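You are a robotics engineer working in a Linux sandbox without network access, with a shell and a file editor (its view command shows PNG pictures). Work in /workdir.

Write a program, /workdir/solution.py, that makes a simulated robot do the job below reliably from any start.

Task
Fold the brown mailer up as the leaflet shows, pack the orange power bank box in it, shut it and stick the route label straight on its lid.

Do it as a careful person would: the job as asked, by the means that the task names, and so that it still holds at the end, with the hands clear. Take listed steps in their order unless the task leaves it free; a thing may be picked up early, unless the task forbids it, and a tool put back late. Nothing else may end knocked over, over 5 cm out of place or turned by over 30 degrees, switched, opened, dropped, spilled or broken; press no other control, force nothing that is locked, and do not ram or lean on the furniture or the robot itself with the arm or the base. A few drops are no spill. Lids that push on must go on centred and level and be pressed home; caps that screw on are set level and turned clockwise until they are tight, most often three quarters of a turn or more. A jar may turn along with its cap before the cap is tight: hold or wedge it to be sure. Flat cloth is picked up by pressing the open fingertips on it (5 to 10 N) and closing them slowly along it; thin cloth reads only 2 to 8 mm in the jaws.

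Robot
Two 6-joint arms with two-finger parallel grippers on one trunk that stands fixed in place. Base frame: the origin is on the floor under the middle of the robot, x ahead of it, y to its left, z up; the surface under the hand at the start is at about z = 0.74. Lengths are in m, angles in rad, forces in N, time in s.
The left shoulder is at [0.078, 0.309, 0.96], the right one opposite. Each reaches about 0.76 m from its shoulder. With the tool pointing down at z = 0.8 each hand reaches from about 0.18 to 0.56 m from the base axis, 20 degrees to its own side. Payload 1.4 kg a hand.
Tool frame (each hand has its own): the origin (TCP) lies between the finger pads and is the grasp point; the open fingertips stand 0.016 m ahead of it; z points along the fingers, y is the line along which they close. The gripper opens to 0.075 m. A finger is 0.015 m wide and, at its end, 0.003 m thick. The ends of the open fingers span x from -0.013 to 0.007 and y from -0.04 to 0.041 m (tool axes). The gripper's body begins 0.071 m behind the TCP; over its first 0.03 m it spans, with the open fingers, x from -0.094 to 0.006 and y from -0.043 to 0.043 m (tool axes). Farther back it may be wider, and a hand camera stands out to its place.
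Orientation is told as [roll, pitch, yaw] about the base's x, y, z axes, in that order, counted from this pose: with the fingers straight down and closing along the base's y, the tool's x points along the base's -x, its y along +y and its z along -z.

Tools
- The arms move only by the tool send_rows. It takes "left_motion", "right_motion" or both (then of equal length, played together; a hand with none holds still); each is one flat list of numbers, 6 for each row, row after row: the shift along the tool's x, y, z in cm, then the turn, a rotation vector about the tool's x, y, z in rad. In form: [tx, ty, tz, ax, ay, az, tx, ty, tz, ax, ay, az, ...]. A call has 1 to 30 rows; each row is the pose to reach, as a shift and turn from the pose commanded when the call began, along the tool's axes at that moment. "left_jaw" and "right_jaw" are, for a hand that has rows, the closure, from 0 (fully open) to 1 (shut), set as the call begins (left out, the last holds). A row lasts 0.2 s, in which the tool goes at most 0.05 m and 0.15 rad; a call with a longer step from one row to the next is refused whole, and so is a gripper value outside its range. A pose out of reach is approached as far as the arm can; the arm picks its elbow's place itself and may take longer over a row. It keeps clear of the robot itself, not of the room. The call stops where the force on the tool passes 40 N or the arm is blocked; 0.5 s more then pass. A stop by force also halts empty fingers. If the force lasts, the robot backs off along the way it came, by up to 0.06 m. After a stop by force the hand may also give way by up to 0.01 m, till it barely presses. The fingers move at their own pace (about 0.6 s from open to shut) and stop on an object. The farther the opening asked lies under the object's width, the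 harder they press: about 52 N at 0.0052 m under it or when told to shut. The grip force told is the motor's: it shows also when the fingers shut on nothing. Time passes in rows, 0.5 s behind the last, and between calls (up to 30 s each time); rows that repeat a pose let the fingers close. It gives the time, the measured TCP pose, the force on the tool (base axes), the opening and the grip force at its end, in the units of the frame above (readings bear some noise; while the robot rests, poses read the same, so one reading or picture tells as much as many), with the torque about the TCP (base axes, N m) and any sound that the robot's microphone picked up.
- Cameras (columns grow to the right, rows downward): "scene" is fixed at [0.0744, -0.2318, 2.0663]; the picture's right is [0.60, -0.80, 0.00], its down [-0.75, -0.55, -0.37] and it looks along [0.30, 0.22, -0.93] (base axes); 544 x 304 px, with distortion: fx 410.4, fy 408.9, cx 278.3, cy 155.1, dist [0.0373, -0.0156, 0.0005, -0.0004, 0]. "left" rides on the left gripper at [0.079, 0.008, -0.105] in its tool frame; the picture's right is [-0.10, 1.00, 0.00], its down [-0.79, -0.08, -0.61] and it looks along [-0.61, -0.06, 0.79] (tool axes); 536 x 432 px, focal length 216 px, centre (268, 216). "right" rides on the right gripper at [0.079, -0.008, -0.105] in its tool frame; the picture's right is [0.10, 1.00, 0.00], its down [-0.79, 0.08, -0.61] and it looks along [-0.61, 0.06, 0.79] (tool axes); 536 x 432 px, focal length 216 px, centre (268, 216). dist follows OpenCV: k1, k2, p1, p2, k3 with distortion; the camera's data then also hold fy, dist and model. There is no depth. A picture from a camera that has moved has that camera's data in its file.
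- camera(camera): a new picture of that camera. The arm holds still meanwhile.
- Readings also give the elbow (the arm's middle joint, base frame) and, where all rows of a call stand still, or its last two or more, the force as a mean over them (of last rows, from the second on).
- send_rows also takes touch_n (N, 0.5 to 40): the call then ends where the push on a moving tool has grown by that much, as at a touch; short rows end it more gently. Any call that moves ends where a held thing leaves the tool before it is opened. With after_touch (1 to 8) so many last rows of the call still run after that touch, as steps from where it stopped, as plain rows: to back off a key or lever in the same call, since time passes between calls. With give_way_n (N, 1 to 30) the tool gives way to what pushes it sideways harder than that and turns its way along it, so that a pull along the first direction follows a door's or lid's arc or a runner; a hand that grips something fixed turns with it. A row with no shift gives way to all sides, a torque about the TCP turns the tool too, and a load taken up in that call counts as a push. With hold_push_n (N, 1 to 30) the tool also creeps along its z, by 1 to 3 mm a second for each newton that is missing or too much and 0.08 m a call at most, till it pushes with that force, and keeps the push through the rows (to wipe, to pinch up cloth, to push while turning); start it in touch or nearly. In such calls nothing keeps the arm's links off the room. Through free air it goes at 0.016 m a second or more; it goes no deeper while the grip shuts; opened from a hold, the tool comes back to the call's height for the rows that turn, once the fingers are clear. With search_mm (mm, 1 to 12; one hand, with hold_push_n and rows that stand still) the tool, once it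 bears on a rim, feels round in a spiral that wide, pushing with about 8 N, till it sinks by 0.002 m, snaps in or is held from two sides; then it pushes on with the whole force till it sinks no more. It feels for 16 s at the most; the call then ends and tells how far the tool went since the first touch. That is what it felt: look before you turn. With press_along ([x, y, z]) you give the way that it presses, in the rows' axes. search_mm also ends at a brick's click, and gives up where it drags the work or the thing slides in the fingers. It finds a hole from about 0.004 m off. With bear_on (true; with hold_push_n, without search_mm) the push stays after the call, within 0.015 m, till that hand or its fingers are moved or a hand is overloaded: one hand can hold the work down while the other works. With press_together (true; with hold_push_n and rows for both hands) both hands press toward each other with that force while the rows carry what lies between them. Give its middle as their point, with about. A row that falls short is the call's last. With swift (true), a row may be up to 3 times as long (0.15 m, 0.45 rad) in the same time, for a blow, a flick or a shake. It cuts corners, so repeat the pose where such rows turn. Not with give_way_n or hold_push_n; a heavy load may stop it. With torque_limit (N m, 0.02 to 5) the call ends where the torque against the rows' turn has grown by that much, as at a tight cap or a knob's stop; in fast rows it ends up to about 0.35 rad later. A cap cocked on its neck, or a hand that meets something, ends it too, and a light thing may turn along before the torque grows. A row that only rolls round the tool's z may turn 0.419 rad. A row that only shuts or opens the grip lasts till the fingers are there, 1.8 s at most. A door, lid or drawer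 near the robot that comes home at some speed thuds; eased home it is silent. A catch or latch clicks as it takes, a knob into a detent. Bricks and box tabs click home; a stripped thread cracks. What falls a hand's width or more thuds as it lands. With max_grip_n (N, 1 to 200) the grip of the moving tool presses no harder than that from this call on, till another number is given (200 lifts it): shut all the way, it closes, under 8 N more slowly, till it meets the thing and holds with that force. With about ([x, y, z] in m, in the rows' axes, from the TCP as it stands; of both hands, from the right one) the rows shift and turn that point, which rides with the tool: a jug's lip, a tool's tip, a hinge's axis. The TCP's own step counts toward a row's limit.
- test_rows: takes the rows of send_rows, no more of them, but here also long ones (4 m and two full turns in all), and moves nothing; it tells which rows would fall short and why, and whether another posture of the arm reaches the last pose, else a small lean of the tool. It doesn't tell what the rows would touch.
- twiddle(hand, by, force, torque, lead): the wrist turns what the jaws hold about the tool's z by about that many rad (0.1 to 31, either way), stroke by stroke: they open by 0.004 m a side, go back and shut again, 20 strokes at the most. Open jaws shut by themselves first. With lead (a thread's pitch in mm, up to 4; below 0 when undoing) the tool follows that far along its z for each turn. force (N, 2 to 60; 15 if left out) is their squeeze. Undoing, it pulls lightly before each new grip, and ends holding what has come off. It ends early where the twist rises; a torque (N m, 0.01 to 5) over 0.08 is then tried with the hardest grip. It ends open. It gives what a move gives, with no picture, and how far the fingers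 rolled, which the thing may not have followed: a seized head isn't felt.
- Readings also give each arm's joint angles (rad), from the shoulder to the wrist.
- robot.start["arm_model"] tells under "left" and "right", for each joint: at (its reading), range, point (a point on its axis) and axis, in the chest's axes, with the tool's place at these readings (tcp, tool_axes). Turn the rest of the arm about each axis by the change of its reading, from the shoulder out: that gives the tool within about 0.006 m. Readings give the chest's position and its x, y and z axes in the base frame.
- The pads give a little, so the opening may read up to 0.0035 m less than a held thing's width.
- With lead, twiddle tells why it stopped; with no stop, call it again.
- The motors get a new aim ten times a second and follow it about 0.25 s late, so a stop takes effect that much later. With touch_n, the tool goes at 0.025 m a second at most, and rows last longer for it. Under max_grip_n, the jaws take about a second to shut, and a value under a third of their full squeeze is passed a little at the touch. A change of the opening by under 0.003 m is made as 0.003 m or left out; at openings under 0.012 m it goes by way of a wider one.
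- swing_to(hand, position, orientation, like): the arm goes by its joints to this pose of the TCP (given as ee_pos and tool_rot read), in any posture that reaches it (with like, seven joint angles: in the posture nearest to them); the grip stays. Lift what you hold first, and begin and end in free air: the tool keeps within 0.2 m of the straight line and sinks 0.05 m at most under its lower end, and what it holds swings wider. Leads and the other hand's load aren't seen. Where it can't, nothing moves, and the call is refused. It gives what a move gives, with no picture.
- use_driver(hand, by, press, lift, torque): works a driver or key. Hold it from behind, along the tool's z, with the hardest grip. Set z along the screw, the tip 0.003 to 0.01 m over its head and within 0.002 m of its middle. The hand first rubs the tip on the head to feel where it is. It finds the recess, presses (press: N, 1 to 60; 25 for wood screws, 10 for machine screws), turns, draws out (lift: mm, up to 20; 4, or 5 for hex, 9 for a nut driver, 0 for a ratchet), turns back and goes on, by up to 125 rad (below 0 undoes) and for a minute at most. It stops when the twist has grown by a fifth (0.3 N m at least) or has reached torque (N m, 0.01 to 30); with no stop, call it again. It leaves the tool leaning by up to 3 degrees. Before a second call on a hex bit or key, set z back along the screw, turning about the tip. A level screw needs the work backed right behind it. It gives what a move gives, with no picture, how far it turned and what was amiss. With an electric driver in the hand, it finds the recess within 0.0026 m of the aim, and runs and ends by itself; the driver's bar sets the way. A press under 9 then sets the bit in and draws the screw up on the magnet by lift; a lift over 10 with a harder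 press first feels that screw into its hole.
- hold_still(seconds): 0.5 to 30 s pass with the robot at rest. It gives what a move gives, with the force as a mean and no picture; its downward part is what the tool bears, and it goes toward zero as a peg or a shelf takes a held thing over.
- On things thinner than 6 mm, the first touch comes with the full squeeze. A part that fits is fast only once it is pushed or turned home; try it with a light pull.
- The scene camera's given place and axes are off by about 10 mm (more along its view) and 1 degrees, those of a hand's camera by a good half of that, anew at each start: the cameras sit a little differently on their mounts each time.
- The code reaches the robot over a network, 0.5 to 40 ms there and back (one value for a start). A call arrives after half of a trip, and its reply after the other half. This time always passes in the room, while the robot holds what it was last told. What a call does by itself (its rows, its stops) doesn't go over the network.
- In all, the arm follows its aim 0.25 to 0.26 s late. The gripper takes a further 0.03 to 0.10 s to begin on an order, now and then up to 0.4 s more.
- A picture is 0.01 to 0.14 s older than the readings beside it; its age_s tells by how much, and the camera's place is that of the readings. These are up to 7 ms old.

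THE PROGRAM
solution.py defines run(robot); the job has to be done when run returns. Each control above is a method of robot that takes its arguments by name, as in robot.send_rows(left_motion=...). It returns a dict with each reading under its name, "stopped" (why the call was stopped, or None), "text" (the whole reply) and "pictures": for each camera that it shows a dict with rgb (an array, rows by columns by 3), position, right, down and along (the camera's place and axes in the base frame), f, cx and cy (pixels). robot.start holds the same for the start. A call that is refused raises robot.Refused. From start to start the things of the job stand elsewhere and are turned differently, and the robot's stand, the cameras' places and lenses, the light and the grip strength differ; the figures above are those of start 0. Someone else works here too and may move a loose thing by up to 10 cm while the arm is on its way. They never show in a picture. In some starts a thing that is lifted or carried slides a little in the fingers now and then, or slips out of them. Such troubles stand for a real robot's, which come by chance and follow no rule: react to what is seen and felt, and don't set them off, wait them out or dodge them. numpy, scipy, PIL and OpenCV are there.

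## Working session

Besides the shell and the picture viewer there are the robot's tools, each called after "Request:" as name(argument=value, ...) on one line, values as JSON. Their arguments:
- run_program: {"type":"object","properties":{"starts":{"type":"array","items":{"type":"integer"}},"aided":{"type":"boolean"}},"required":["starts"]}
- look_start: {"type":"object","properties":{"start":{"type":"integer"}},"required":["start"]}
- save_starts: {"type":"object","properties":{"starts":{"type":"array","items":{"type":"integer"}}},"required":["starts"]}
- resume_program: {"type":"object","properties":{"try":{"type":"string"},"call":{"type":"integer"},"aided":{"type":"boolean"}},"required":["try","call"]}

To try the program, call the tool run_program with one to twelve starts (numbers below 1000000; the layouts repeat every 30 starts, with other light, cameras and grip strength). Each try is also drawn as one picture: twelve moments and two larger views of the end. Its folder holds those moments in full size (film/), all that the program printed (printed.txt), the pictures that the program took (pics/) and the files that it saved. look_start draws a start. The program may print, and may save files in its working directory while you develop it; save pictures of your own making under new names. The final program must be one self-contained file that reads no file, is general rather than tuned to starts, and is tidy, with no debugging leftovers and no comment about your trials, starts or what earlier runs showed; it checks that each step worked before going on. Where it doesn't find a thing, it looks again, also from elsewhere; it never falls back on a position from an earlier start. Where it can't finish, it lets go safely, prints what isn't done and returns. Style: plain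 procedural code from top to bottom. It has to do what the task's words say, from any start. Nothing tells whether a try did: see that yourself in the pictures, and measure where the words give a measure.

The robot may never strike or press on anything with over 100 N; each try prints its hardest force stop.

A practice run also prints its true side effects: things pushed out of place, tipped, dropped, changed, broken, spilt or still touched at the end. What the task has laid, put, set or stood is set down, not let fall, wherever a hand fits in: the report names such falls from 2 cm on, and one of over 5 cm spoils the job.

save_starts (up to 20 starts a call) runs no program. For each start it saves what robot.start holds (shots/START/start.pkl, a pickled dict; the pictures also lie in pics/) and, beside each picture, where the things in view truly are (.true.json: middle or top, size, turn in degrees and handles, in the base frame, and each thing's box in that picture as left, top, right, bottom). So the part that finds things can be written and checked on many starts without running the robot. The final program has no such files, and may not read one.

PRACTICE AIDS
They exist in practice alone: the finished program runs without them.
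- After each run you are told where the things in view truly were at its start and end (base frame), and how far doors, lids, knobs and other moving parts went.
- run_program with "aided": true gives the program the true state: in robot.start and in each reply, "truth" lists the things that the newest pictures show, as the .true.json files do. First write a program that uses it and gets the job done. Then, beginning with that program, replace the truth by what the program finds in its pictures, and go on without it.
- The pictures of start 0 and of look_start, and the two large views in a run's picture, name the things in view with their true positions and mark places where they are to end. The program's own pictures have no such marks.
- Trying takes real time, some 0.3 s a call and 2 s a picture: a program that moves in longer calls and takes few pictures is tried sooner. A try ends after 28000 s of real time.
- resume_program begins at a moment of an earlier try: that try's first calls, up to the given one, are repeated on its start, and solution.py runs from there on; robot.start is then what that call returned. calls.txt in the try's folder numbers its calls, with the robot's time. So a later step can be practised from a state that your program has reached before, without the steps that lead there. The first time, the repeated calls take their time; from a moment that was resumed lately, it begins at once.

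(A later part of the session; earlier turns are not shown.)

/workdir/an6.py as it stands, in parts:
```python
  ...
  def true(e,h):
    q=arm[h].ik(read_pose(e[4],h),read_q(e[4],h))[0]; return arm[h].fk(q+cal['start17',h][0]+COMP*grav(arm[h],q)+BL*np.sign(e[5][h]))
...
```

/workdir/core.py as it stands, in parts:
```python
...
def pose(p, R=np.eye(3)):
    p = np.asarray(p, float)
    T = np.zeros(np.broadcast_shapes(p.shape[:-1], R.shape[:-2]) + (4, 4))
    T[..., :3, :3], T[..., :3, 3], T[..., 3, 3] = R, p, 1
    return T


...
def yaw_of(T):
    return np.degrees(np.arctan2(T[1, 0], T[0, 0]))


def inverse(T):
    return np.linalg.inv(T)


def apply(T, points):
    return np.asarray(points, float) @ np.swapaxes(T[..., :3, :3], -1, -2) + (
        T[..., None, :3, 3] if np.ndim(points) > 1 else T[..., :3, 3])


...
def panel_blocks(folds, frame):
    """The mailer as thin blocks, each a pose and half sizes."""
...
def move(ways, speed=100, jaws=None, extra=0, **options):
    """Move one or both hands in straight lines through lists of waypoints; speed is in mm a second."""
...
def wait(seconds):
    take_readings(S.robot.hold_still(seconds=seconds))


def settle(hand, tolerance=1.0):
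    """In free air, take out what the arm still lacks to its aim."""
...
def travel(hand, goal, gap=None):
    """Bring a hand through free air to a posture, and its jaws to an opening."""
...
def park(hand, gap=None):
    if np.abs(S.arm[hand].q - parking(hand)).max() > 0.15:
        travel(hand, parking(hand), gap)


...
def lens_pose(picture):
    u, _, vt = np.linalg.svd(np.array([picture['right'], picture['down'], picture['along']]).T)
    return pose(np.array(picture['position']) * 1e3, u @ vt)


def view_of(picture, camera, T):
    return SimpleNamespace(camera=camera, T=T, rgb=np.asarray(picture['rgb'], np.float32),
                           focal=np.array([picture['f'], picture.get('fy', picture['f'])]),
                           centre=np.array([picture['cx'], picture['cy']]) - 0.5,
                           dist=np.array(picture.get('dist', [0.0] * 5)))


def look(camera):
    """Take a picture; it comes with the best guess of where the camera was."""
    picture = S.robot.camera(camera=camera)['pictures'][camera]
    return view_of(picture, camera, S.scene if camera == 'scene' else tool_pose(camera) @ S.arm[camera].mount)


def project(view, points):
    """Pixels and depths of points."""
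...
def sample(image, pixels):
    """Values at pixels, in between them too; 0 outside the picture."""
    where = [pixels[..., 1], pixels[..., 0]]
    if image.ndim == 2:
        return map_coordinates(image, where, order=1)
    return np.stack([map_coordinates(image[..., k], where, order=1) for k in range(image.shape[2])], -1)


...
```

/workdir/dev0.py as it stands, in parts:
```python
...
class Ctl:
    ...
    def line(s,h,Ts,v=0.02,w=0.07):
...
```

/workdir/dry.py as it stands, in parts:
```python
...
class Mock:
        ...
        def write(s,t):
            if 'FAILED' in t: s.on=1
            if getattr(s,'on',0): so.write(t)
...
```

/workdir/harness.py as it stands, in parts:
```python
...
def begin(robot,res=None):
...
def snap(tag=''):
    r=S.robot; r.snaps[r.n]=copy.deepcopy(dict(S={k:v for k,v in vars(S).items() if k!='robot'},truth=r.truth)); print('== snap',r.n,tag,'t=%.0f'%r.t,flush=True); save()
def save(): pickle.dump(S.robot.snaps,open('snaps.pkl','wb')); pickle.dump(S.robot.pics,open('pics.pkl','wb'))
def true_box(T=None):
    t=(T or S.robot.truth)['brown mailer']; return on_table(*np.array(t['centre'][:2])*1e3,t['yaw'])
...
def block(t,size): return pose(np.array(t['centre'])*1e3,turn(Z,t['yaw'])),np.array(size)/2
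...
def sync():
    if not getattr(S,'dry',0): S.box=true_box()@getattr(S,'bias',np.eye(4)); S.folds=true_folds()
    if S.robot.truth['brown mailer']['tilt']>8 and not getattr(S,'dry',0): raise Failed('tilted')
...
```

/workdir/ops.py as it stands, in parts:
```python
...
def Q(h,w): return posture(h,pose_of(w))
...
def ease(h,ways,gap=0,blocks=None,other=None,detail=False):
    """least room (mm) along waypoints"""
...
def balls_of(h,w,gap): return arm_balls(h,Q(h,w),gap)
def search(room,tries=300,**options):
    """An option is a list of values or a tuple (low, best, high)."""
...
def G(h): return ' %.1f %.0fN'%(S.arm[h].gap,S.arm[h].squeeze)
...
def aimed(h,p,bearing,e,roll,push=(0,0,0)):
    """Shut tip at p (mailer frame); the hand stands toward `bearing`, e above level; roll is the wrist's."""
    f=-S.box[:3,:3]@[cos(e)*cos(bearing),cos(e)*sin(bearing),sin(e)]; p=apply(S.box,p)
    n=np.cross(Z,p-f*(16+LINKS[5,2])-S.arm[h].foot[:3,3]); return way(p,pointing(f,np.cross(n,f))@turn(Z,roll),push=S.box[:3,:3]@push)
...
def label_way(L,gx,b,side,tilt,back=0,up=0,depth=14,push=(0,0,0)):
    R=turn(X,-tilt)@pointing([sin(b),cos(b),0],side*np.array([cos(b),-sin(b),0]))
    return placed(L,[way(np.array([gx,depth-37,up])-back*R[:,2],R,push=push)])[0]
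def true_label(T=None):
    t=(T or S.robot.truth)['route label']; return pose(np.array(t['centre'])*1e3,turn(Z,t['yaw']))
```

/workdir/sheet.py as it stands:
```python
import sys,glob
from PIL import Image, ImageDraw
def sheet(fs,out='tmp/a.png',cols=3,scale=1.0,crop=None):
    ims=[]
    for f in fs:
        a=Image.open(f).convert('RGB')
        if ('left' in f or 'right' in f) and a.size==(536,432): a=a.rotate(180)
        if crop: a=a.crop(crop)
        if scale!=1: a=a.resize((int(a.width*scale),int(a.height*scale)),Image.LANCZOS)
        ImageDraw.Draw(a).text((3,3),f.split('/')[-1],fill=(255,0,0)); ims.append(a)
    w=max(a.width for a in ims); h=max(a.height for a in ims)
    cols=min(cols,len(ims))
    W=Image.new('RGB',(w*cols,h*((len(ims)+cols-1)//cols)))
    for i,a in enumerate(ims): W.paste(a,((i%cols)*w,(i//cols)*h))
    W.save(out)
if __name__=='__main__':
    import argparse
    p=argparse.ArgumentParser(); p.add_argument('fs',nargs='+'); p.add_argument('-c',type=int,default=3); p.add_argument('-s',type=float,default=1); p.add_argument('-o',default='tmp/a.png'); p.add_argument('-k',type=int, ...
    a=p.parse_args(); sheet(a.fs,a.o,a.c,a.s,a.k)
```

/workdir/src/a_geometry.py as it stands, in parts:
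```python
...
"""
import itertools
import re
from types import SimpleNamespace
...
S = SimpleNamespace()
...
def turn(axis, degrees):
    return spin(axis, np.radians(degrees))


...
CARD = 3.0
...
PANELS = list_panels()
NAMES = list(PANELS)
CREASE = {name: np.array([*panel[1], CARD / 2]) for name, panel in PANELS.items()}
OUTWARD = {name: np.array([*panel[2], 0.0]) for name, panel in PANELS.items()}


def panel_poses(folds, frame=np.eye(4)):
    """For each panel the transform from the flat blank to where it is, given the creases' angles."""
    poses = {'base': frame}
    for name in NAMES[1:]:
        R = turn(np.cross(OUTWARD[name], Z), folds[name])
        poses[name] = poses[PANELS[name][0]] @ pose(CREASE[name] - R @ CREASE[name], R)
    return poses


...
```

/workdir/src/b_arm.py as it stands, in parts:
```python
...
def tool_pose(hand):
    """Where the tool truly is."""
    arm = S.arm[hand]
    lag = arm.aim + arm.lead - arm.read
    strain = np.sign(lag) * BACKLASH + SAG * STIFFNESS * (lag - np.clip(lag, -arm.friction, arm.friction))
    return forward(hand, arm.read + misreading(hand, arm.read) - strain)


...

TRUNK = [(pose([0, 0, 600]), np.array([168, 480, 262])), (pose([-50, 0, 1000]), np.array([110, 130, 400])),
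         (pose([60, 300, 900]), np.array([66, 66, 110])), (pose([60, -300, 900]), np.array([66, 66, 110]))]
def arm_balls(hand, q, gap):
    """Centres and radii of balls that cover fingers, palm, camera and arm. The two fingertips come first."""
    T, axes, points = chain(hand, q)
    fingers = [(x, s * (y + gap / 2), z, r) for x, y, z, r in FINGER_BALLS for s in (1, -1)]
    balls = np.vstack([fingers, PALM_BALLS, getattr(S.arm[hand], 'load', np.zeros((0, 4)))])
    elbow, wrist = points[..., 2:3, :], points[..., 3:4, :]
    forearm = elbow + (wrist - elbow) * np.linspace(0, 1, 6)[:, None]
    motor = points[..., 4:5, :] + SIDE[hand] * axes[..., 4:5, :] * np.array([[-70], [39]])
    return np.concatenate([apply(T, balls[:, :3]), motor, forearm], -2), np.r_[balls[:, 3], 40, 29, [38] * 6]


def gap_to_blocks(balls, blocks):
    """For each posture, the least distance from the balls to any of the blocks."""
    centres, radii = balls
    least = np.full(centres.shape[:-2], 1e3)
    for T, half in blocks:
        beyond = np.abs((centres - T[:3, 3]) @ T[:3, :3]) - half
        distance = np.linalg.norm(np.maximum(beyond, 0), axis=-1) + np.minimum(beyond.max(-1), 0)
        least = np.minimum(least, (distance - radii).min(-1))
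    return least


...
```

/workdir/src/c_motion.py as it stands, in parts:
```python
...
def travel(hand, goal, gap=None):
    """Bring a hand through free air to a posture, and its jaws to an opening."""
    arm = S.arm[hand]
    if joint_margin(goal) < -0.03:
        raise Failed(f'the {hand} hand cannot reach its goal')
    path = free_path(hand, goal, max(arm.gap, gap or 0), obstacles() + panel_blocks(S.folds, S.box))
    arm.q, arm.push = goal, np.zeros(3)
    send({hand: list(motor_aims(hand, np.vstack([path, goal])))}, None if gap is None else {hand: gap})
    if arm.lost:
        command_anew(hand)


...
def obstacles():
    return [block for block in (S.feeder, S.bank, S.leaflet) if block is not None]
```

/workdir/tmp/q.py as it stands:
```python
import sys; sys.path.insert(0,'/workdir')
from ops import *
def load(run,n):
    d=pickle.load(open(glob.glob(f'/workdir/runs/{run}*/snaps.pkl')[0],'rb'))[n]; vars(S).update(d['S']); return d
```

View /workdir/tmp/a.png

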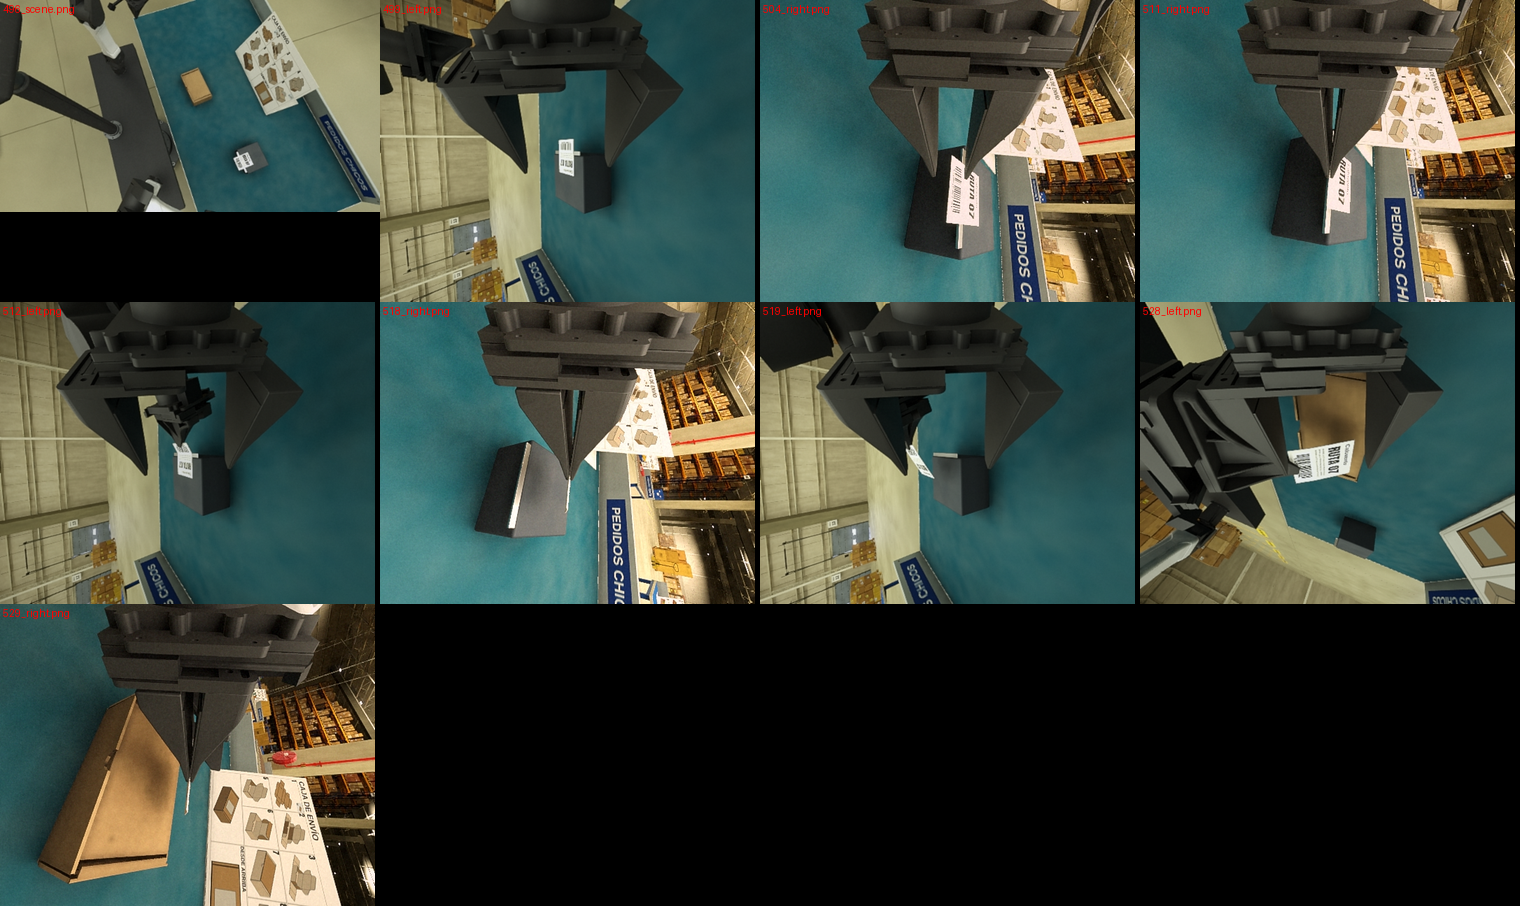

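```bash
cd /workdir
cat > solution.py <<'E'
import sys; sys.path.insert(0,'/workdir')
from ops import *
def lab(tag,h='right'):
    t=S.robot.truth['route label']; B=true_box(); print(S.robot.n,tag,apply(inverse(B),np.array(t['centre'])*1e3),t['yaw']-yaw_of(B),t['tilt'],t['foot_top_z'],'' if 'route label' in S.robot.fresh else 'stale','tip',np.round(apply(inverse(B)@tool_pose(h),TIP)),G(h),'box',B[:2,3],round(yaw_of(B)),flush=True)
@guarded
def run(robot):
    begin(robot,('073_start22',451)); dry=getattr(S,'dry',0); sync(); h='right'; o='left'; S.bank=None
    B=S.box@pose([21,0,61]); k=dict(b=12,side=1)
    W=lambda a,u=0,back=0:label_way(B,0,tilt=30,back=back,up=60*sin(a)+u,depth=74-60*cos(a),**k)
    def dab(x,y,z,P,b,e,r): return aimed(o,[21+x,y,61+z],b,e,r,(0,0,-P))
    kk=search(lambda **k:ease(o,[dab(x,y,z,P,**k) for x,y,z,P in ((0,20,50,0),(0,20,0,6),(0,-5,0,6))],0,panel_blocks(S.folds,S.box),balls_of(h,W(8),10)),b=(100,160,200),e=(45,70,85),r=(-110,0,110))
    D=lambda *a:dab(*a,**kk)
    park(o); travel(h,Q(h,W(33,18))); settle(h); travel(o,Q(o,D(0,20,70,0)),0); look(o); lab('over')
    for a in (33,28,21,14,8): move({h:[W(a)]},30); lab('a%d'%a)
    look(o); look(h); move({o:[D(0,20,8,0),D(0,20,0,0),D(0,20,0,6)]},40); lab('pressed',o); move({o:[D(0,20,8,0),D(0,0,8,0),D(0,0,0,0),D(0,0,0,8)]},40); lab('pressed',o); snap()
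    move({h:[W(8,4)]},jaws={h:12},max_grip_n=200); wait(.5); lab('open'); look(h)
    for b in (6,12,20,35): move({h:[W(8,4,b)]},30); lab('back%d'%b)
    look(h); look(o); move({h:[W(8,40,45)]}); move({o:[D(0,0,8,0)]}); lab('free'); snap()
    for y in (-28,-10,10,28):
        move({o:[D(0,y,8,0),D(0,y,0,0),D(0,y,0,6),D(0,y,8,0)]},60); lab('dab',o)
    move({o:[D(0,0,70,0)]}); look(o); look(h); park(h); park(o); look('scene'); lab('end'); snap()
E
V=1 python dry.py 22 073 451 2>&1 | grep '!!\|FAIL\|dry\|chose\|Error'
```

```text
   chose {'b': 153, 'e': 64, 'r': -35} 3
!! [16]right trunk 32 hands -3
!! [20]left trunk 153 hands -11
dry end t=53
```

```bash
cd /workdir; sed -i 's/D(0,0,8,0),D(0,0,0,0),D(0,0,0,8)/D(0,5,8,0),D(0,5,0,0),D(0,5,0,8)/; s/move({o:\[D(0,0,8,0)\]}); lab(.free.)/move({o:[D(0,5,8,0)]}); park(h); lab("free")/' solution.py; V=1 python dry.py 22 073 451 2>&1 | grep '!!\|FAIL\|dry\|chose\|Error'
```

```text
   chose {'b': 153, 'e': 64, 'r': -35} 3
dry end t=52
```

Request:
resume_program(try="073_start22", call=451, aided=true)

```text
start 22: the program ran to its end; ended at 927 s after 27 calls; force stops 0; side effects: post label is still touched; picture: runs/074_start22/film.png
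truly, at the start (base frame, m): brown mailer middle [0.358, -0.009, 0.741], turned -56.0 degrees; orange power bank box middle [0.404, 0.321, 0.755], turned 10.0 degrees; brown mailer inside top [0.361, -0.006, 0.743], turned -56.0 degrees; route label middle [0.483, -0.341, 0.815], turned -88.0 degrees; brown mailer left wall top middle [0.274, 0.117, 0.741], turned to -0.0 degrees (shut 90.0, open 0.0); brown mailer left outer wall middle [0.293, 0.09, 0.741], turned to -0.0 degrees (shut 90.0, open 0.0); brown mailer left back ear middle [0.365, 0.125, 0.741], turned to 0.0 degrees (shut 90.0, open 0.0); brown mailer left inner wall middle [0.257, 0.144, 0.741], turned to -0.0 degrees (shut 90.0, open 0.0); brown mailer left front ear middle [0.232, 0.037, 0.741], turned to -0.0 degrees (shut 90.0, open 0.0); brown mailer left lid wing middle [0.437, 0.162, 0.741], turned to 0.0 degrees (shut 90.0, open 0.0); brown mailer back wall middle [0.426, 0.036, 0.741], turned to -0.0 degrees (shut 90.0, open 0.0); brown mailer front wall middle [0.291, -0.053, 0.741], turned to 0.0 degrees (shut 90.0, open 0.0); brown mailer lid middle [0.492, 0.08, 0.741], turned to -0.0 degrees (shut 90.0, open 0.0); brown mailer tuck flap middle [0.555, 0.122, 0.741], turned to -0.0 degrees (shut 90.0, open 0.0); brown mailer right back ear middle [0.484, -0.054, 0.741], turned to 0.0 degrees (shut 90.0, open 0.0); brown mailer right outer wall middle [0.423, -0.107, 0.741], turned to -0.0 degrees (shut 90.0, open 0.0)
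truly, at the end (base frame, m): brown mailer middle [0.408, 0.108, 0.741], turned -85.0 degrees; route label middle [0.417, 0.09, 0.802], turned -85.0 degrees; brown mailer lid middle [0.409, 0.108, 0.798], turned to 91.4 degrees (shut 90.0, open 0.0); brown mailer back wall middle [0.459, 0.112, 0.771], turned to 91.3 degrees (shut 90.0, open 0.0); brown mailer tuck flap middle [0.36, 0.105, 0.77], turned to 88.2 degrees (shut 90.0, open 0.0); brown mailer front wall middle [0.357, 0.104, 0.771], turned to 89.1 degrees (shut 90.0, open 0.0); brown mailer right wall top middle [0.415, 0.024, 0.801], turned to 80.8 degrees (shut 90.0, open 0.0); brown mailer right lid wing middle [0.416, 0.032, 0.777], turned to 91.0 degrees (shut 90.0, open 0.0); brown mailer right inner wall middle [0.415, 0.027, 0.773], turned to 98.4 degrees (shut 90.0, open 0.0); brown mailer right outer wall middle [0.415, 0.02, 0.771], turned to 89.6 degrees (shut 90.0, open 0.0); brown mailer right front ear middle [0.386, 0.021, 0.77], turned to 89.4 degrees (shut 90.0, open 0.0); brown mailer left lid wing middle [0.403, 0.185, 0.777], turned to 89.8 degrees (shut 90.0, open 0.0); brown mailer left wall top middle [0.402, 0.193, 0.801], turned to 80.5 degrees (shut 90.0, open 0.0); brown mailer left inner wall middle [0.402, 0.19, 0.773], turned to 98.7 degrees (shut 90.0, open 0.0); brown mailer left outer wall middle [0.401, 0.197, 0.771], turned to 89.6 degrees (shut 90.0, open 0.0); brown mailer left front ear middle [0.372, 0.191, 0.77], turned to 89.4 degrees (shut 90.0, open 0.0)
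truly, parts that move: brown mailer left wall top turns from 90 (shut) to 0 (open) degrees: -0 at the start, -0 to 80.5 on the way, 80.5 at the end; brown mailer left outer wall turns from 90 (shut) to 0 (open) degrees: -0 at the start, -0 to 89.6 on the way, 89.6 at the end; brown mailer left back ear turns from 90 (shut) to 0 (open) degrees: 0 at the start, 0 to 0 on the way, 0 at the end; brown mailer left inner wall turns from 90 (shut) to 0 (open) degrees: -0 at the start, -0 to 98.7 on the way, 98.7 at the end; brown mailer left front ear turns from 90 (shut) to 0 (open) degrees: -0 at the start, -0 to 89.5 on the way, 89.4 at the end; brown mailer left lid wing turns from 90 (shut) to 0 (open) degrees: 0 at the start, 0 to 89.8 on the way, 89.8 at the end; brown mailer back wall turns from 90 (shut) to 0 (open) degrees: -0 at the start, -0 to 91.3 on the way, 91.3 at the end; brown mailer front wall turns from 90 (shut) to 0 (open) degrees: 0 at the start, 0 to 89.2 on the way, 89.1 at the end
   chose {'b': 153, 'e': 64, 'r': -35} 3
459 over [17.8 10.8 96. ] 1.0 34 [0.815, 0.856]  tip [ 22. -14. 111.]  0.2 50N box [410. 109.] -86
460 a33 [17.9 12.8 80. ] 1.0 30 [0.802, 0.839]  tip [ 21. -13.  95.]  0.2 50N box [410. 109.] -86
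461 a28 [19.  13.7 78. ] 1.0 24 [0.802, 0.834]  tip [ 22. -14.  90.]  0.2 50N box [410. 109.] -86
462 a21 [17.7  9.8 75. ] 1.0 19 [0.802, 0.829]  tip [ 21. -18.  84.]  0.2 50N box [410. 109.] -86
463 a14 [18.7  9.7 71. ] 1.0 12 [0.802, 0.821]  tip [ 21. -19.  77.]  0.2 50N box [410. 109.] -86
464 a8 [18.7  8.7 69. ] 1.0 1 [0.801, 0.816]  tip [ 21. -20.  72.]  0.2 50N box [410. 109.] -86
467 pressed [18.7  9.7 67. ] 1.0 1 [0.801, 0.814]  tip [25. 16. 63.]  0.0 35N box [409. 109.] -86
468 pressed [18.9  9.4 66. ] 0.0 3 [0.799, 0.813]  tip [21.  2. 63.]  0.0 35N box [408. 109.] -85
== snap 468  t=920
470 open [17.7  7.5 63. ] 0.0 3 [0.799, 0.807]  tip [ 23. -21.  68.]  12.2 0N box [408. 108.] -85
472 back6 [18.7  7.4 62. ] 0.0 3 [0.799, 0.805]  tip [ 23. -26.  67.]  12.2 0N box [408. 108.] -85
473 back12 [18.7  7.4 62. ] 0.0 3 [0.799, 0.805]  tip [ 22. -31.  69.]  12.2 0N box [408. 108.] -85
474 back20 [18.7  7.4 62. ] 0.0 3 [0.799, 0.805]  tip [ 17. -39.  74.]  12.2 0N box [408. 108.] -85
475 back35 [18.7  7.4 62. ] 0.0 3 [0.799, 0.805]  tip [ 15. -50.  81.]  12.2 0N box [408. 108.] -85
FAILED [('run', 18), ('move', 410), ('send', 379)] the arm fell short of a pose
```

```bash
cd /workdir; tail -22 runs/074_start22/texts.txt | cut -c1-400;  python sheet.py $(ls runs/074_start22/pics/*_*.png | tail -5) -c 3 -s 0.8
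```

```text
chest axes: [[1.0, 0.0, 0.0002], [0.0, 1.0, 0.0], [-0.0002, 0.0, 1.0]]
#478 t: 926.6
left_ee_pos: [0.4153, 0.0952, 0.8187]
left_tool_rot: [-0.367, 0.344, 0.307]
left_contact_force: [5.9, 0.0, 15.5]
left_wrist_torque: [0.16, 0.06, 0.07]
left_finger_gap: 0.0
left_finger_force: 35.1
left_joint angles: [0.274, 0.864, 0.0, 1.389, 0.965, 1.079, 0.627]
left_elbow: [0.272, 0.2401, 1.1319]
right_ee_pos: [0.3482, 0.0887, 0.876]
right_tool_rot: [-1.084, 0.117, 1.427]
right_contact_force: [2.6, 1.7, -2.8]
right_wrist_torque: [0.04, 0.1, 0.02]
right_finger_gap: 0.0122
right_finger_force: 0.0
right_joint angles: [1.257, 0.956, 0.0, 1.227, 0.754, 2.646, -0.365]
right_elbow: [0.1329, -0.0758, 1.1119]
right hand out of reach, approached as far as the arm can: row 3 (row 3: the arm would meet the other arm; short by 0.009 m and 0.0 rad)
right joints allow a turn about the tool's z of: [0.0, -1.745]
chest position: [-0.0002, -0.0001, 0.96]
chest axes: [[1.0, 0.0, 0.0002], [0.0, 1.
```

View /workdir/tmp/a.png

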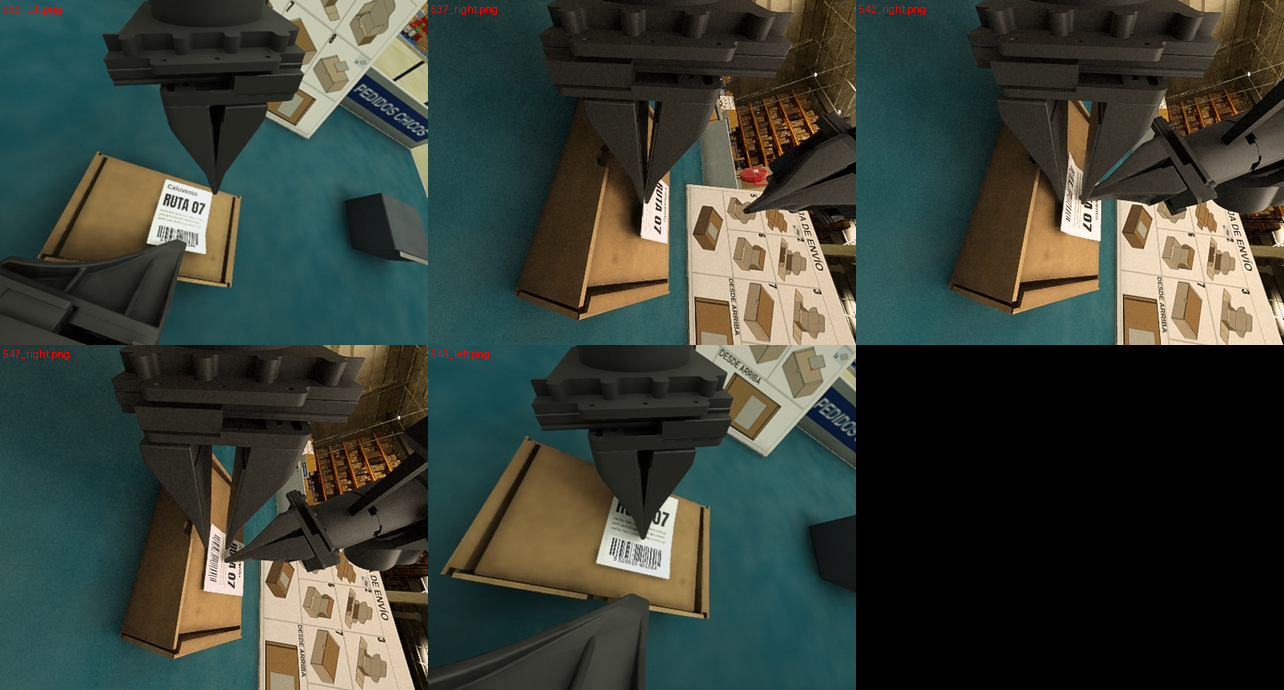

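```bash
cd /workdir
cat > tmp/top.py <<'E'
import sys; sys.path.insert(0,'/workdir/tmp')
from q import *
from PIL import Image,ImageDraw
W=Image.new('RGB',(260*6,200*5))
for n in range(30):
    st=pickle.load(open(f'/workdir/shots/{n}/start.pkl','rb')); p=st['pictures']['scene']; v=view_of(p,'scene',lens_pose(p))
    ys,xs=np.meshgrid(np.arange(850,-710,-6.),np.arange(1150,-50,-6.))
    im=sample(v.rgb,project(v,np.stack([xs,ys,xs*0+740],-1))[0]).astype(np.uint8); a=Image.fromarray(im); d=ImageDraw.Draw(a); d.text((2,2),str(n),fill=(255,0,0))
    for x in (170,400,600): d.line([(0,(1150-x)/6),(8,(1150-x)/6)],fill=(255,255,0))
    W.paste(a,((n%6)*260,(n//6)*200))
W.save('/workdir/tmp/a.png')
E
python tmp/top.py
```

```text
(no output)
```

View /workdir/tmp/a.png

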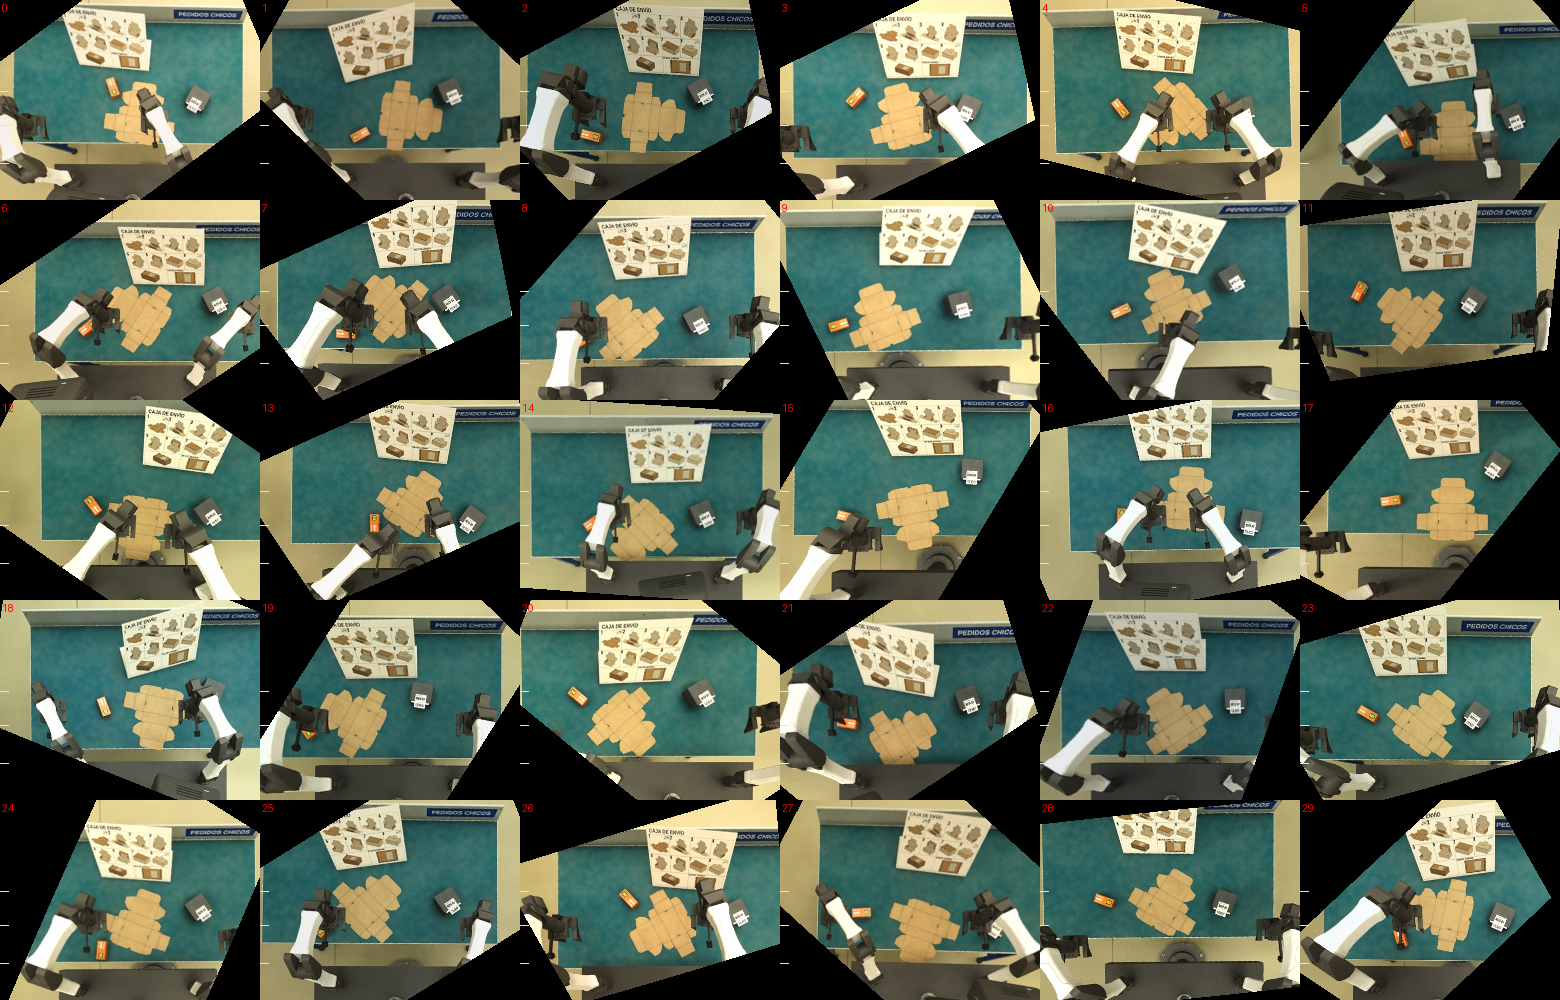

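```bash
cd /workdir; mkdir -p old; cp -r src old/src_ctx7; cp core.py ops.py harness.py dry.py old/; python - <<'E'
import sys; sys.path.insert(0,'/workdir/tmp')
from q import *
import json
for n in (0,1,5,9,14,20,22,23):
    st=pickle.load(open(f'/workdir/shots/{n}/start.pkl','rb')); p=st['pictures']['scene']; v=view_of(p,'scene',lens_pose(p))
    T={t['name']:t for t in json.load(open(f'/workdir/shots/{n}/pics/000_scene.true.json'))['things']}
    L=true_label(T); B=block(T['orange power bank box'],(1,1,1))[0]; M=true_box(T)
    c=lambda p:sample(v.rgb,project(v,np.array([p]))[0])[0].astype(int)
    print(n,v.T[:3,3].round(),'label',c(apply(L,[0,0,0])),'feed',c(apply(L,[0,75,0])),'side',c(apply(L,[45,-13,-40])),'bank',c(apply(B,[0,0,15])),'card',c(apply(M,[0,0,3])),'table',c(apply(L,[-130,60,-75])))
E
python - <<'E'
from PIL import Image
import json
W=Image.new('RGB',(200*8,400))
for i,n in enumerate((0,1,5,9,14,20,22,23)):
    T={t['name']:t for t in json.load(open(f'/workdir/shots/{n}/pics/000_scene.true.json'))['things']}
    a=Image.open(f'/workdir/shots/{n}/pics/000_scene.png')
    for j,k in enumerate(('route label','orange power bank box')):
        b=T[k]['box']; x,y=(b[0]+b[2])//2,(b[1]+b[3])//2; W.paste(a.crop((x-40,y-40,x+40,y+40)).resize((200,200),Image.BICUBIC),(i*200,j*200))
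W.save('/workdir/tmp/a.png')
E
```

```text
0 [  74. -232. 2066.] label [255 249 243] feed [ 76 126 118] side [46 88 83] bank [132 101  67] card [95 87 69] table [ 60 124 116]
1 [ 168.  173. 1827.] label [234 227 211] feed [83 82 72] side [219 221 215] bank [235 137  72] card [188 149  90] table [187 147  90]
5 [  46. -367. 2072.] label [213 211 201] feed [74 79 72] side [171 171 158] bank [33 60 56] card [149 122  73] table [233 230 215]
9 [ 271.  327. 1854.] label [254 255 253] feed [104 108  97] side [255 255 254] bank [255 235 171] card [246 203 127] table [ 50 108 106]
14 [  -6.   45. 2108.] label [238 239 224] feed [82 86 76] side [181 182 172] bank [255 230 184] card [207 177 109] table [35 92 89]
20 [ 132.  391. 1805.] label [255 254 239] feed [116 114  96] side [219 210 181] bank [249 180  99] card [241 199 117] table [ 52 113 103]
22 [ 258. -301. 1809.] label [217 219 217] feed [75 82 79] side [32 72 76] bank [32 31 26] card [177 153 105] table [37 82 85]
23 [  89.  -40. 1800.] label [206 206 192] feed [ 98 103  91] side [79 81 76] bank [231 149  66] card [213 184 114] table [ 46 107 104]Traceback (most recent call last):
  File "<stdin>", line 8, in <module>
KeyError: 'box'
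```

View /workdir/tmp/a.png

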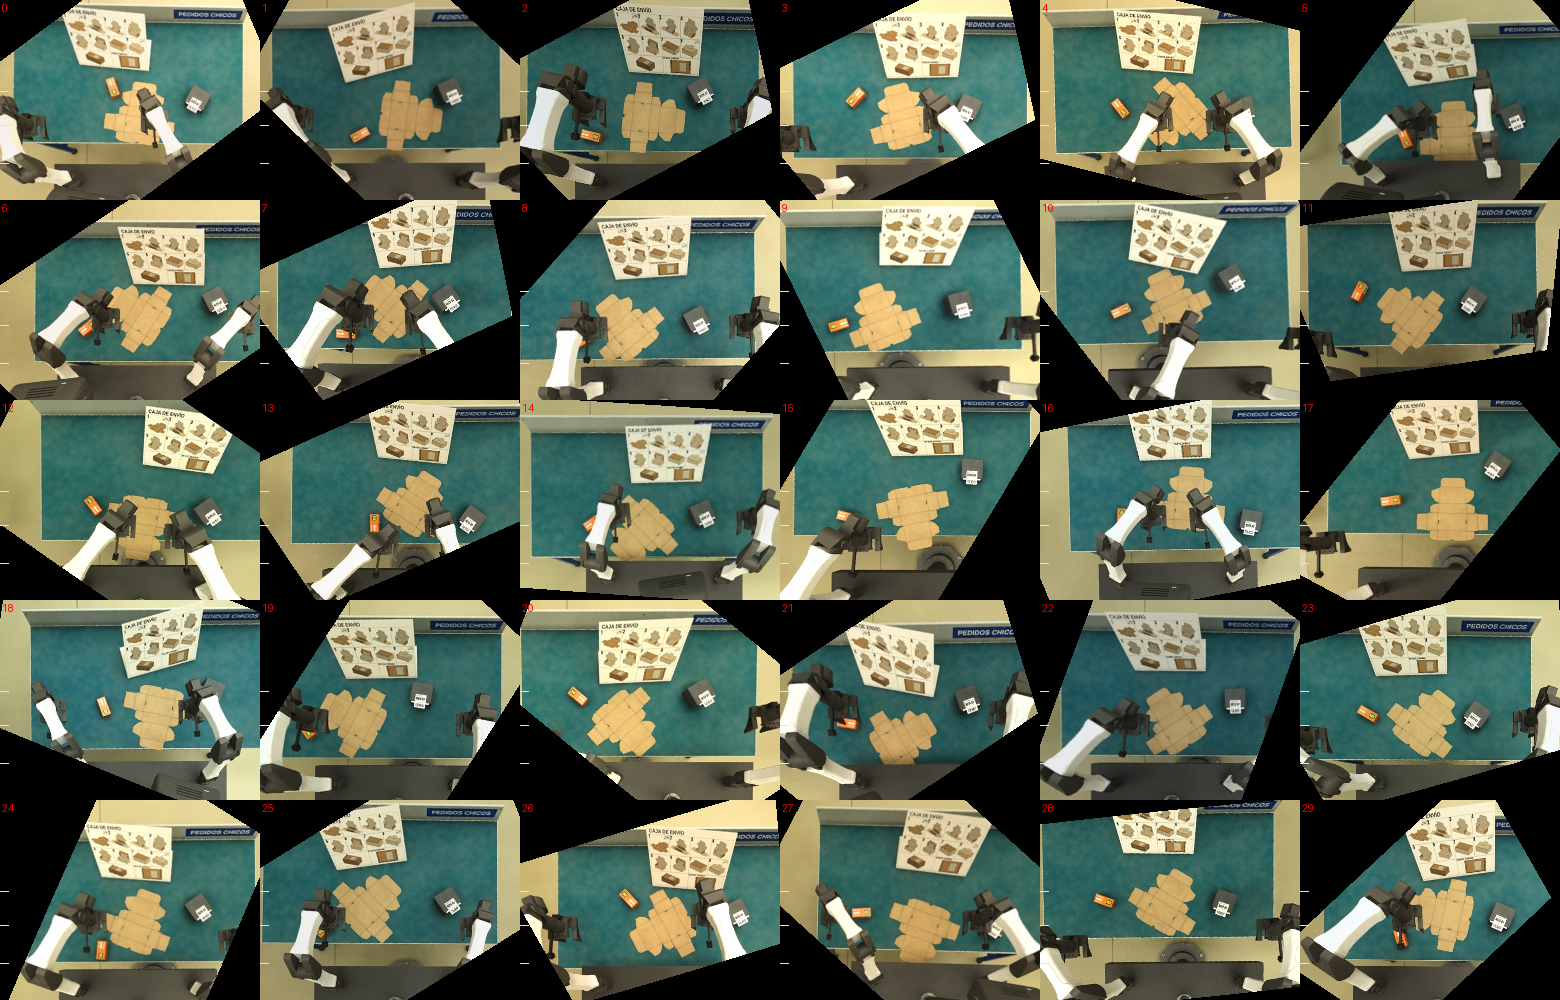

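```bash
cd /workdir; python - <<'E'
import sys; sys.path.insert(0,'/workdir/tmp')
from q import *
from PIL import Image
import json
W=Image.new('RGB',(150*8,450))
for i,n in enumerate((0,1,9,11,17,20,23,28)):
    st=pickle.load(open(f'/workdir/shots/{n}/start.pkl','rb')); p=st['pictures']['scene']; v=view_of(p,'scene',lens_pose(p))
    T={t['name']:t for t in json.load(open(f'/workdir/shots/{n}/pics/000_scene.true.json'))['things']}
    a=Image.fromarray(p['rgb'])
    for j,k in enumerate(('route label','orange power bank box')):
        x,y=project(v,np.array([T[k]['centre']])*1e3)[0][0].astype(int); W.paste(a.crop((x-40,y-40,x+40,y+40)).resize((150,150),Image.BICUBIC),(i*150,j*150))
i=0
for f in sorted(glob.glob('runs/0[3-6]*/pics.pkl')):
    for P in pickle.load(open(f,'rb')):
        if P['camera']!='scene' and 'orange power bank box' in P['fresh'] and i<8:
            v=view_of(P['picture'],P['camera'],P['T']); c,d=project(v,np.array([P['truth']['orange power bank box']['centre']])*1e3)
            if d[0]<330 and 60<c[0,0]<470 and 60<c[0,1]<300:
                x,y=c[0].astype(int); W.paste(Image.fromarray(P['picture']['rgb']).crop((x-75,y-75,x+75,y+75)),(i*150,300)); i+=1
W.save('/workdir/tmp/a.png')
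E
```

```text
(no output)
```

View /workdir/tmp/a.png

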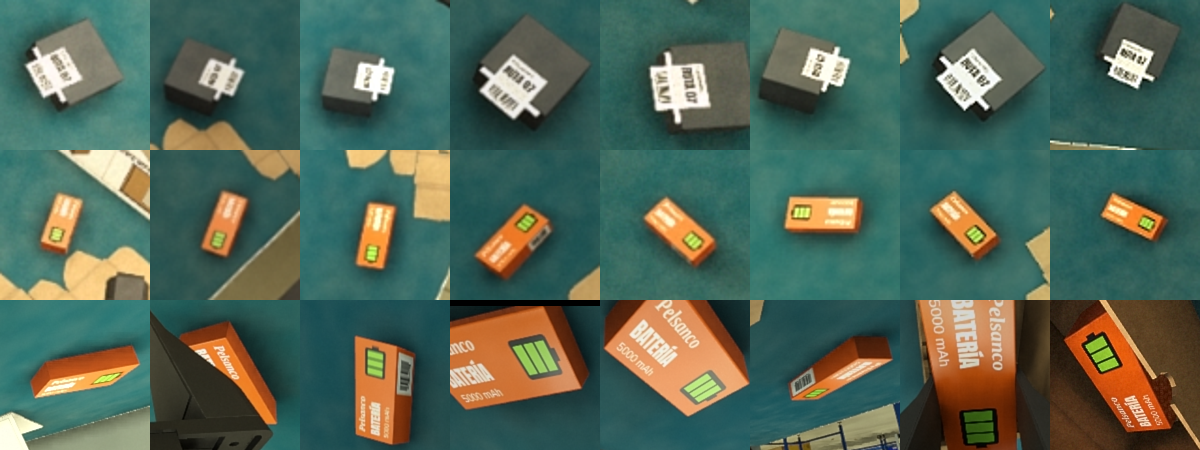

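```bash
cd /workdir; python - <<'E'
import re
def sub(f,a,b,n=1):
    s=open(f).read(); assert a in s,(f,a); open(f,'w').write(s.replace(a,b) if n==0 else s.replace(a,b,n))
f='src/a_geometry.py'
s=open(f).read(); s=s[:s.index('def panel_poses')]
s+='''def mailer(box, folds):
    """The mailer at a pose with its creases at some angles, and each panel's way from the flat blank to its place."""
    poses = {'base': box}
    for name in NAMES[1:]:
        poses[name] = poses[PANELS[name][0]] @ hinge(name, folds[name])
    return SimpleNamespace(box=box, folds=folds, poses=poses)


@functools.lru_cache(2000)
def hinge(name, degrees):
    R = turn(np.cross(OUTWARD[name], Z), degrees)
    return pose(CREASE[name] - R @ CREASE[name], R)


def folded(m, folds):
    return mailer(m.box, {**m.folds, **folds})


def moved(m, box):
    return mailer(box, m.folds)


def crease_frame(m, name):
    """At a panel's crease: x along the panel when flat, y along the crease, z the way it folds."""
    return m.poses[PANELS[name][0]] @ CREASE_FRAME[name]


def blocks_of(m, *kinds):
    """Thin blocks, each a pose and half sizes, for all panels or those of some kinds."""
    return [(m.poses[name] @ MIDDLE[name], HALF[name]) for name in NAMES if not kinds or name.rstrip('+-') in kinds]


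def corners_of(m):
    return np.vstack([apply(m.poses[name], OUTLINE[name]) for name in NAMES])


'''
s=s.replace("for name, panel in PANELS.items()}\n\n\ndef mailer","""for name, panel in PANELS.items()}
CREASE_FRAME = {name: pose(CREASE[name], np.array([out, np.cross(Z, out), Z]).T) for name, out in OUTWARD.items()}
OUTLINE = {name: np.array([(x, y, CARD / 2) for x, y in panel[3]]) for name, panel in PANELS.items()}
MIDDLE = {name: pose((points.min(0) + points.max(0)) / 2) for name, points in OUTLINE.items()}
HALF = {name: (np.ptp(points, axis=0) + CARD * Z) / 2 for name, points in OUTLINE.items()}
FLAT = {name: 0.0 for name in NAMES[1:]}
SIGN = {'+': 1, '-': -1}
OPPOSITE = {'+': '-', '-': '+'}


def mailer""").replace("import itertools\n","import functools\nimport itertools\n")
open(f,'w').write(s)
sub('src/b_arm.py','''    least = np.full(centres.shape[:-2], 1e3)
    for T, half in blocks:
        beyond = np.abs((centres - T[:3, 3]) @ T[:3, :3]) - half
        distance = np.linalg.norm(np.maximum(beyond, 0), axis=-1) + np.minimum(beyond.max(-1), 0)
        least = np.minimum(least, (distance - radii).min(-1))
    return least
''','''    if not blocks:
        return np.full(centres.shape[:-2], 1e3)
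    poses, halves = (np.array(part) for part in zip(*blocks))
    axes = poses[:, :3, :3].transpose(1, 2, 0).reshape(3, -1)
    origins = np.einsum('bi,bij->jb', poses[:, :3, 3], poses[:, :3, :3])
    beyond = np.abs((centres @ axes).reshape(*centres.shape[:-1], 3, -1) - origins) - halves.T
    distance = np.sqrt((np.maximum(beyond, 0) ** 2).sum(-2)) + np.minimum(beyond.max(-2), 0)
    return (distance.min(-1) - radii).min(-1)
''')
sub('src/b_arm.py',"getattr(S.arm[hand], 'load', np.zeros((0, 4)))","S.arm[hand].load")
sub('src/b_arm.py',"TRUNK = [","NO_LOAD = np.zeros((0, 4))\n\nTRUNK = [")
sub('src/c_motion.py',"obstacles() + panel_blocks(S.folds, S.box))","obstacles() + blocks_of(S.mailer))")
sub('src/c_motion.py',"""    return [block for block in (S.feeder, S.bank, S.leaflet) if block is not None]
""","""    return list(S.things.values())
""")
E
python - <<'E'
import pickle,glob
import numpy as np
for f in sorted(glob.glob('/workdir/runs/0[3-7]*/pics.pkl')):
    try: P=pickle.load(open(f,'rb'))
    except Exception as e: print(f,e); continue
    print(f.split('/')[-2],' '.join(f"{p['n']}{p['camera'][0]}" for p in P))
E
```

```text
034_start15 5s 8l 10l 12l 14l 16l 18l 20l 22l 24l 26l 30r 32r 34r 36r 38r 40r 42r 44r 46r 48r
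034_start20 5s 8l 10l 12l 14l 16l 18l 20l 22l 25l 27l 31r 33r 35r 37r 39r 41r 43r 45r 47r 49r
034_start22 5s 8l 10l 12l 14l 16l 18l 20l 22l 24l 26l 30r 32r 34r 36r 38r 40r 42r 44r 46r 48r
035_start22 50s 61r 66s
036_start22 50s 57l 60s
037_start22 50s 58l 60s
038_start22 50s 71l 73s
039_start22 50s 63r
040_start22 50s
041_start22 50s 59r
042_start22 50s
043_start22 50s 71s
044_start22 50s
045_start22 50s
046_start22 87l 89s 96s
047_start22 
048_start22 93l 95s
049_start22 182s
050_start22 
051_start22 176s
052_start22 
053_start22 
054_start22 
055_start22 131l 144s 149s
056_start22 148s 153s
057_start22 138s 143s
058_start22 150s
059_start22 
060_start22 
061_start22 170s 199l 200r 220l 221r
062_start22 160s 161l 162r
063_start22 159s 160l 161r 174s 185l 204l 205r 206s 215l 229l 232l 233r 234s
064_start22 158s 171s 182l 201l 202r 203s 212l
065_start22 217l 218r 219s 228l 244l 248l 249r 250s
066_start22 266s 267l 286r 287l 288s 296r 310r 321s 323r 325r
067_start22 335s 337r 344l 347r 360s 362l 369r 372l 377s 390l 395s 399s 401r 412s
068_start22 347l 360s 362r 369l 372r
069_start22 360s 362r 369l 372r
070_start22 385s 387l 394r 398l 401l 406s 407r 409r 420s
071_start22 404l 409r 424s
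072_start22 404l 409r 428s
073_start22 431l 436r 443r 444l 450r 451l 459l 460r
074_start22 459l 465l 466r 471r 476r 477l
```

```bash
cd /workdir; cat > tmp/pv.py <<'E'
import sys,pickle,glob
from PIL import Image,ImageDraw
sys.path.insert(0,'/workdir')
W=[]
for a in sys.argv[1:]:
    r,n=a.split(':')
    P=[p for p in pickle.load(open(glob.glob(f'/workdir/runs/{r}*/pics.pkl')[0],'rb')) if p['n']==int(n)][0]
    im=Image.fromarray(P['picture']['rgb'])
    im=im.rotate(180).crop((0,100,536,432)) if P['camera']!='scene' else im.crop((130,40,398,206)).resize((536,332),Image.BICUBIC)
    ImageDraw.Draw(im).text((2,2),a,fill=(255,0,0)); W.append(im)
O=Image.new('RGB',(536*3,332*((len(W)+2)//3)))
for i,a in enumerate(W): O.paste(a,(i%3*536,i//3*332))
O.save('/workdir/tmp/a.png')
E
python tmp/pv.py 063:159 063:160 063:161 065:217 065:218 065:219 070:401 070:407 070:406
```

```text
(no output)
```

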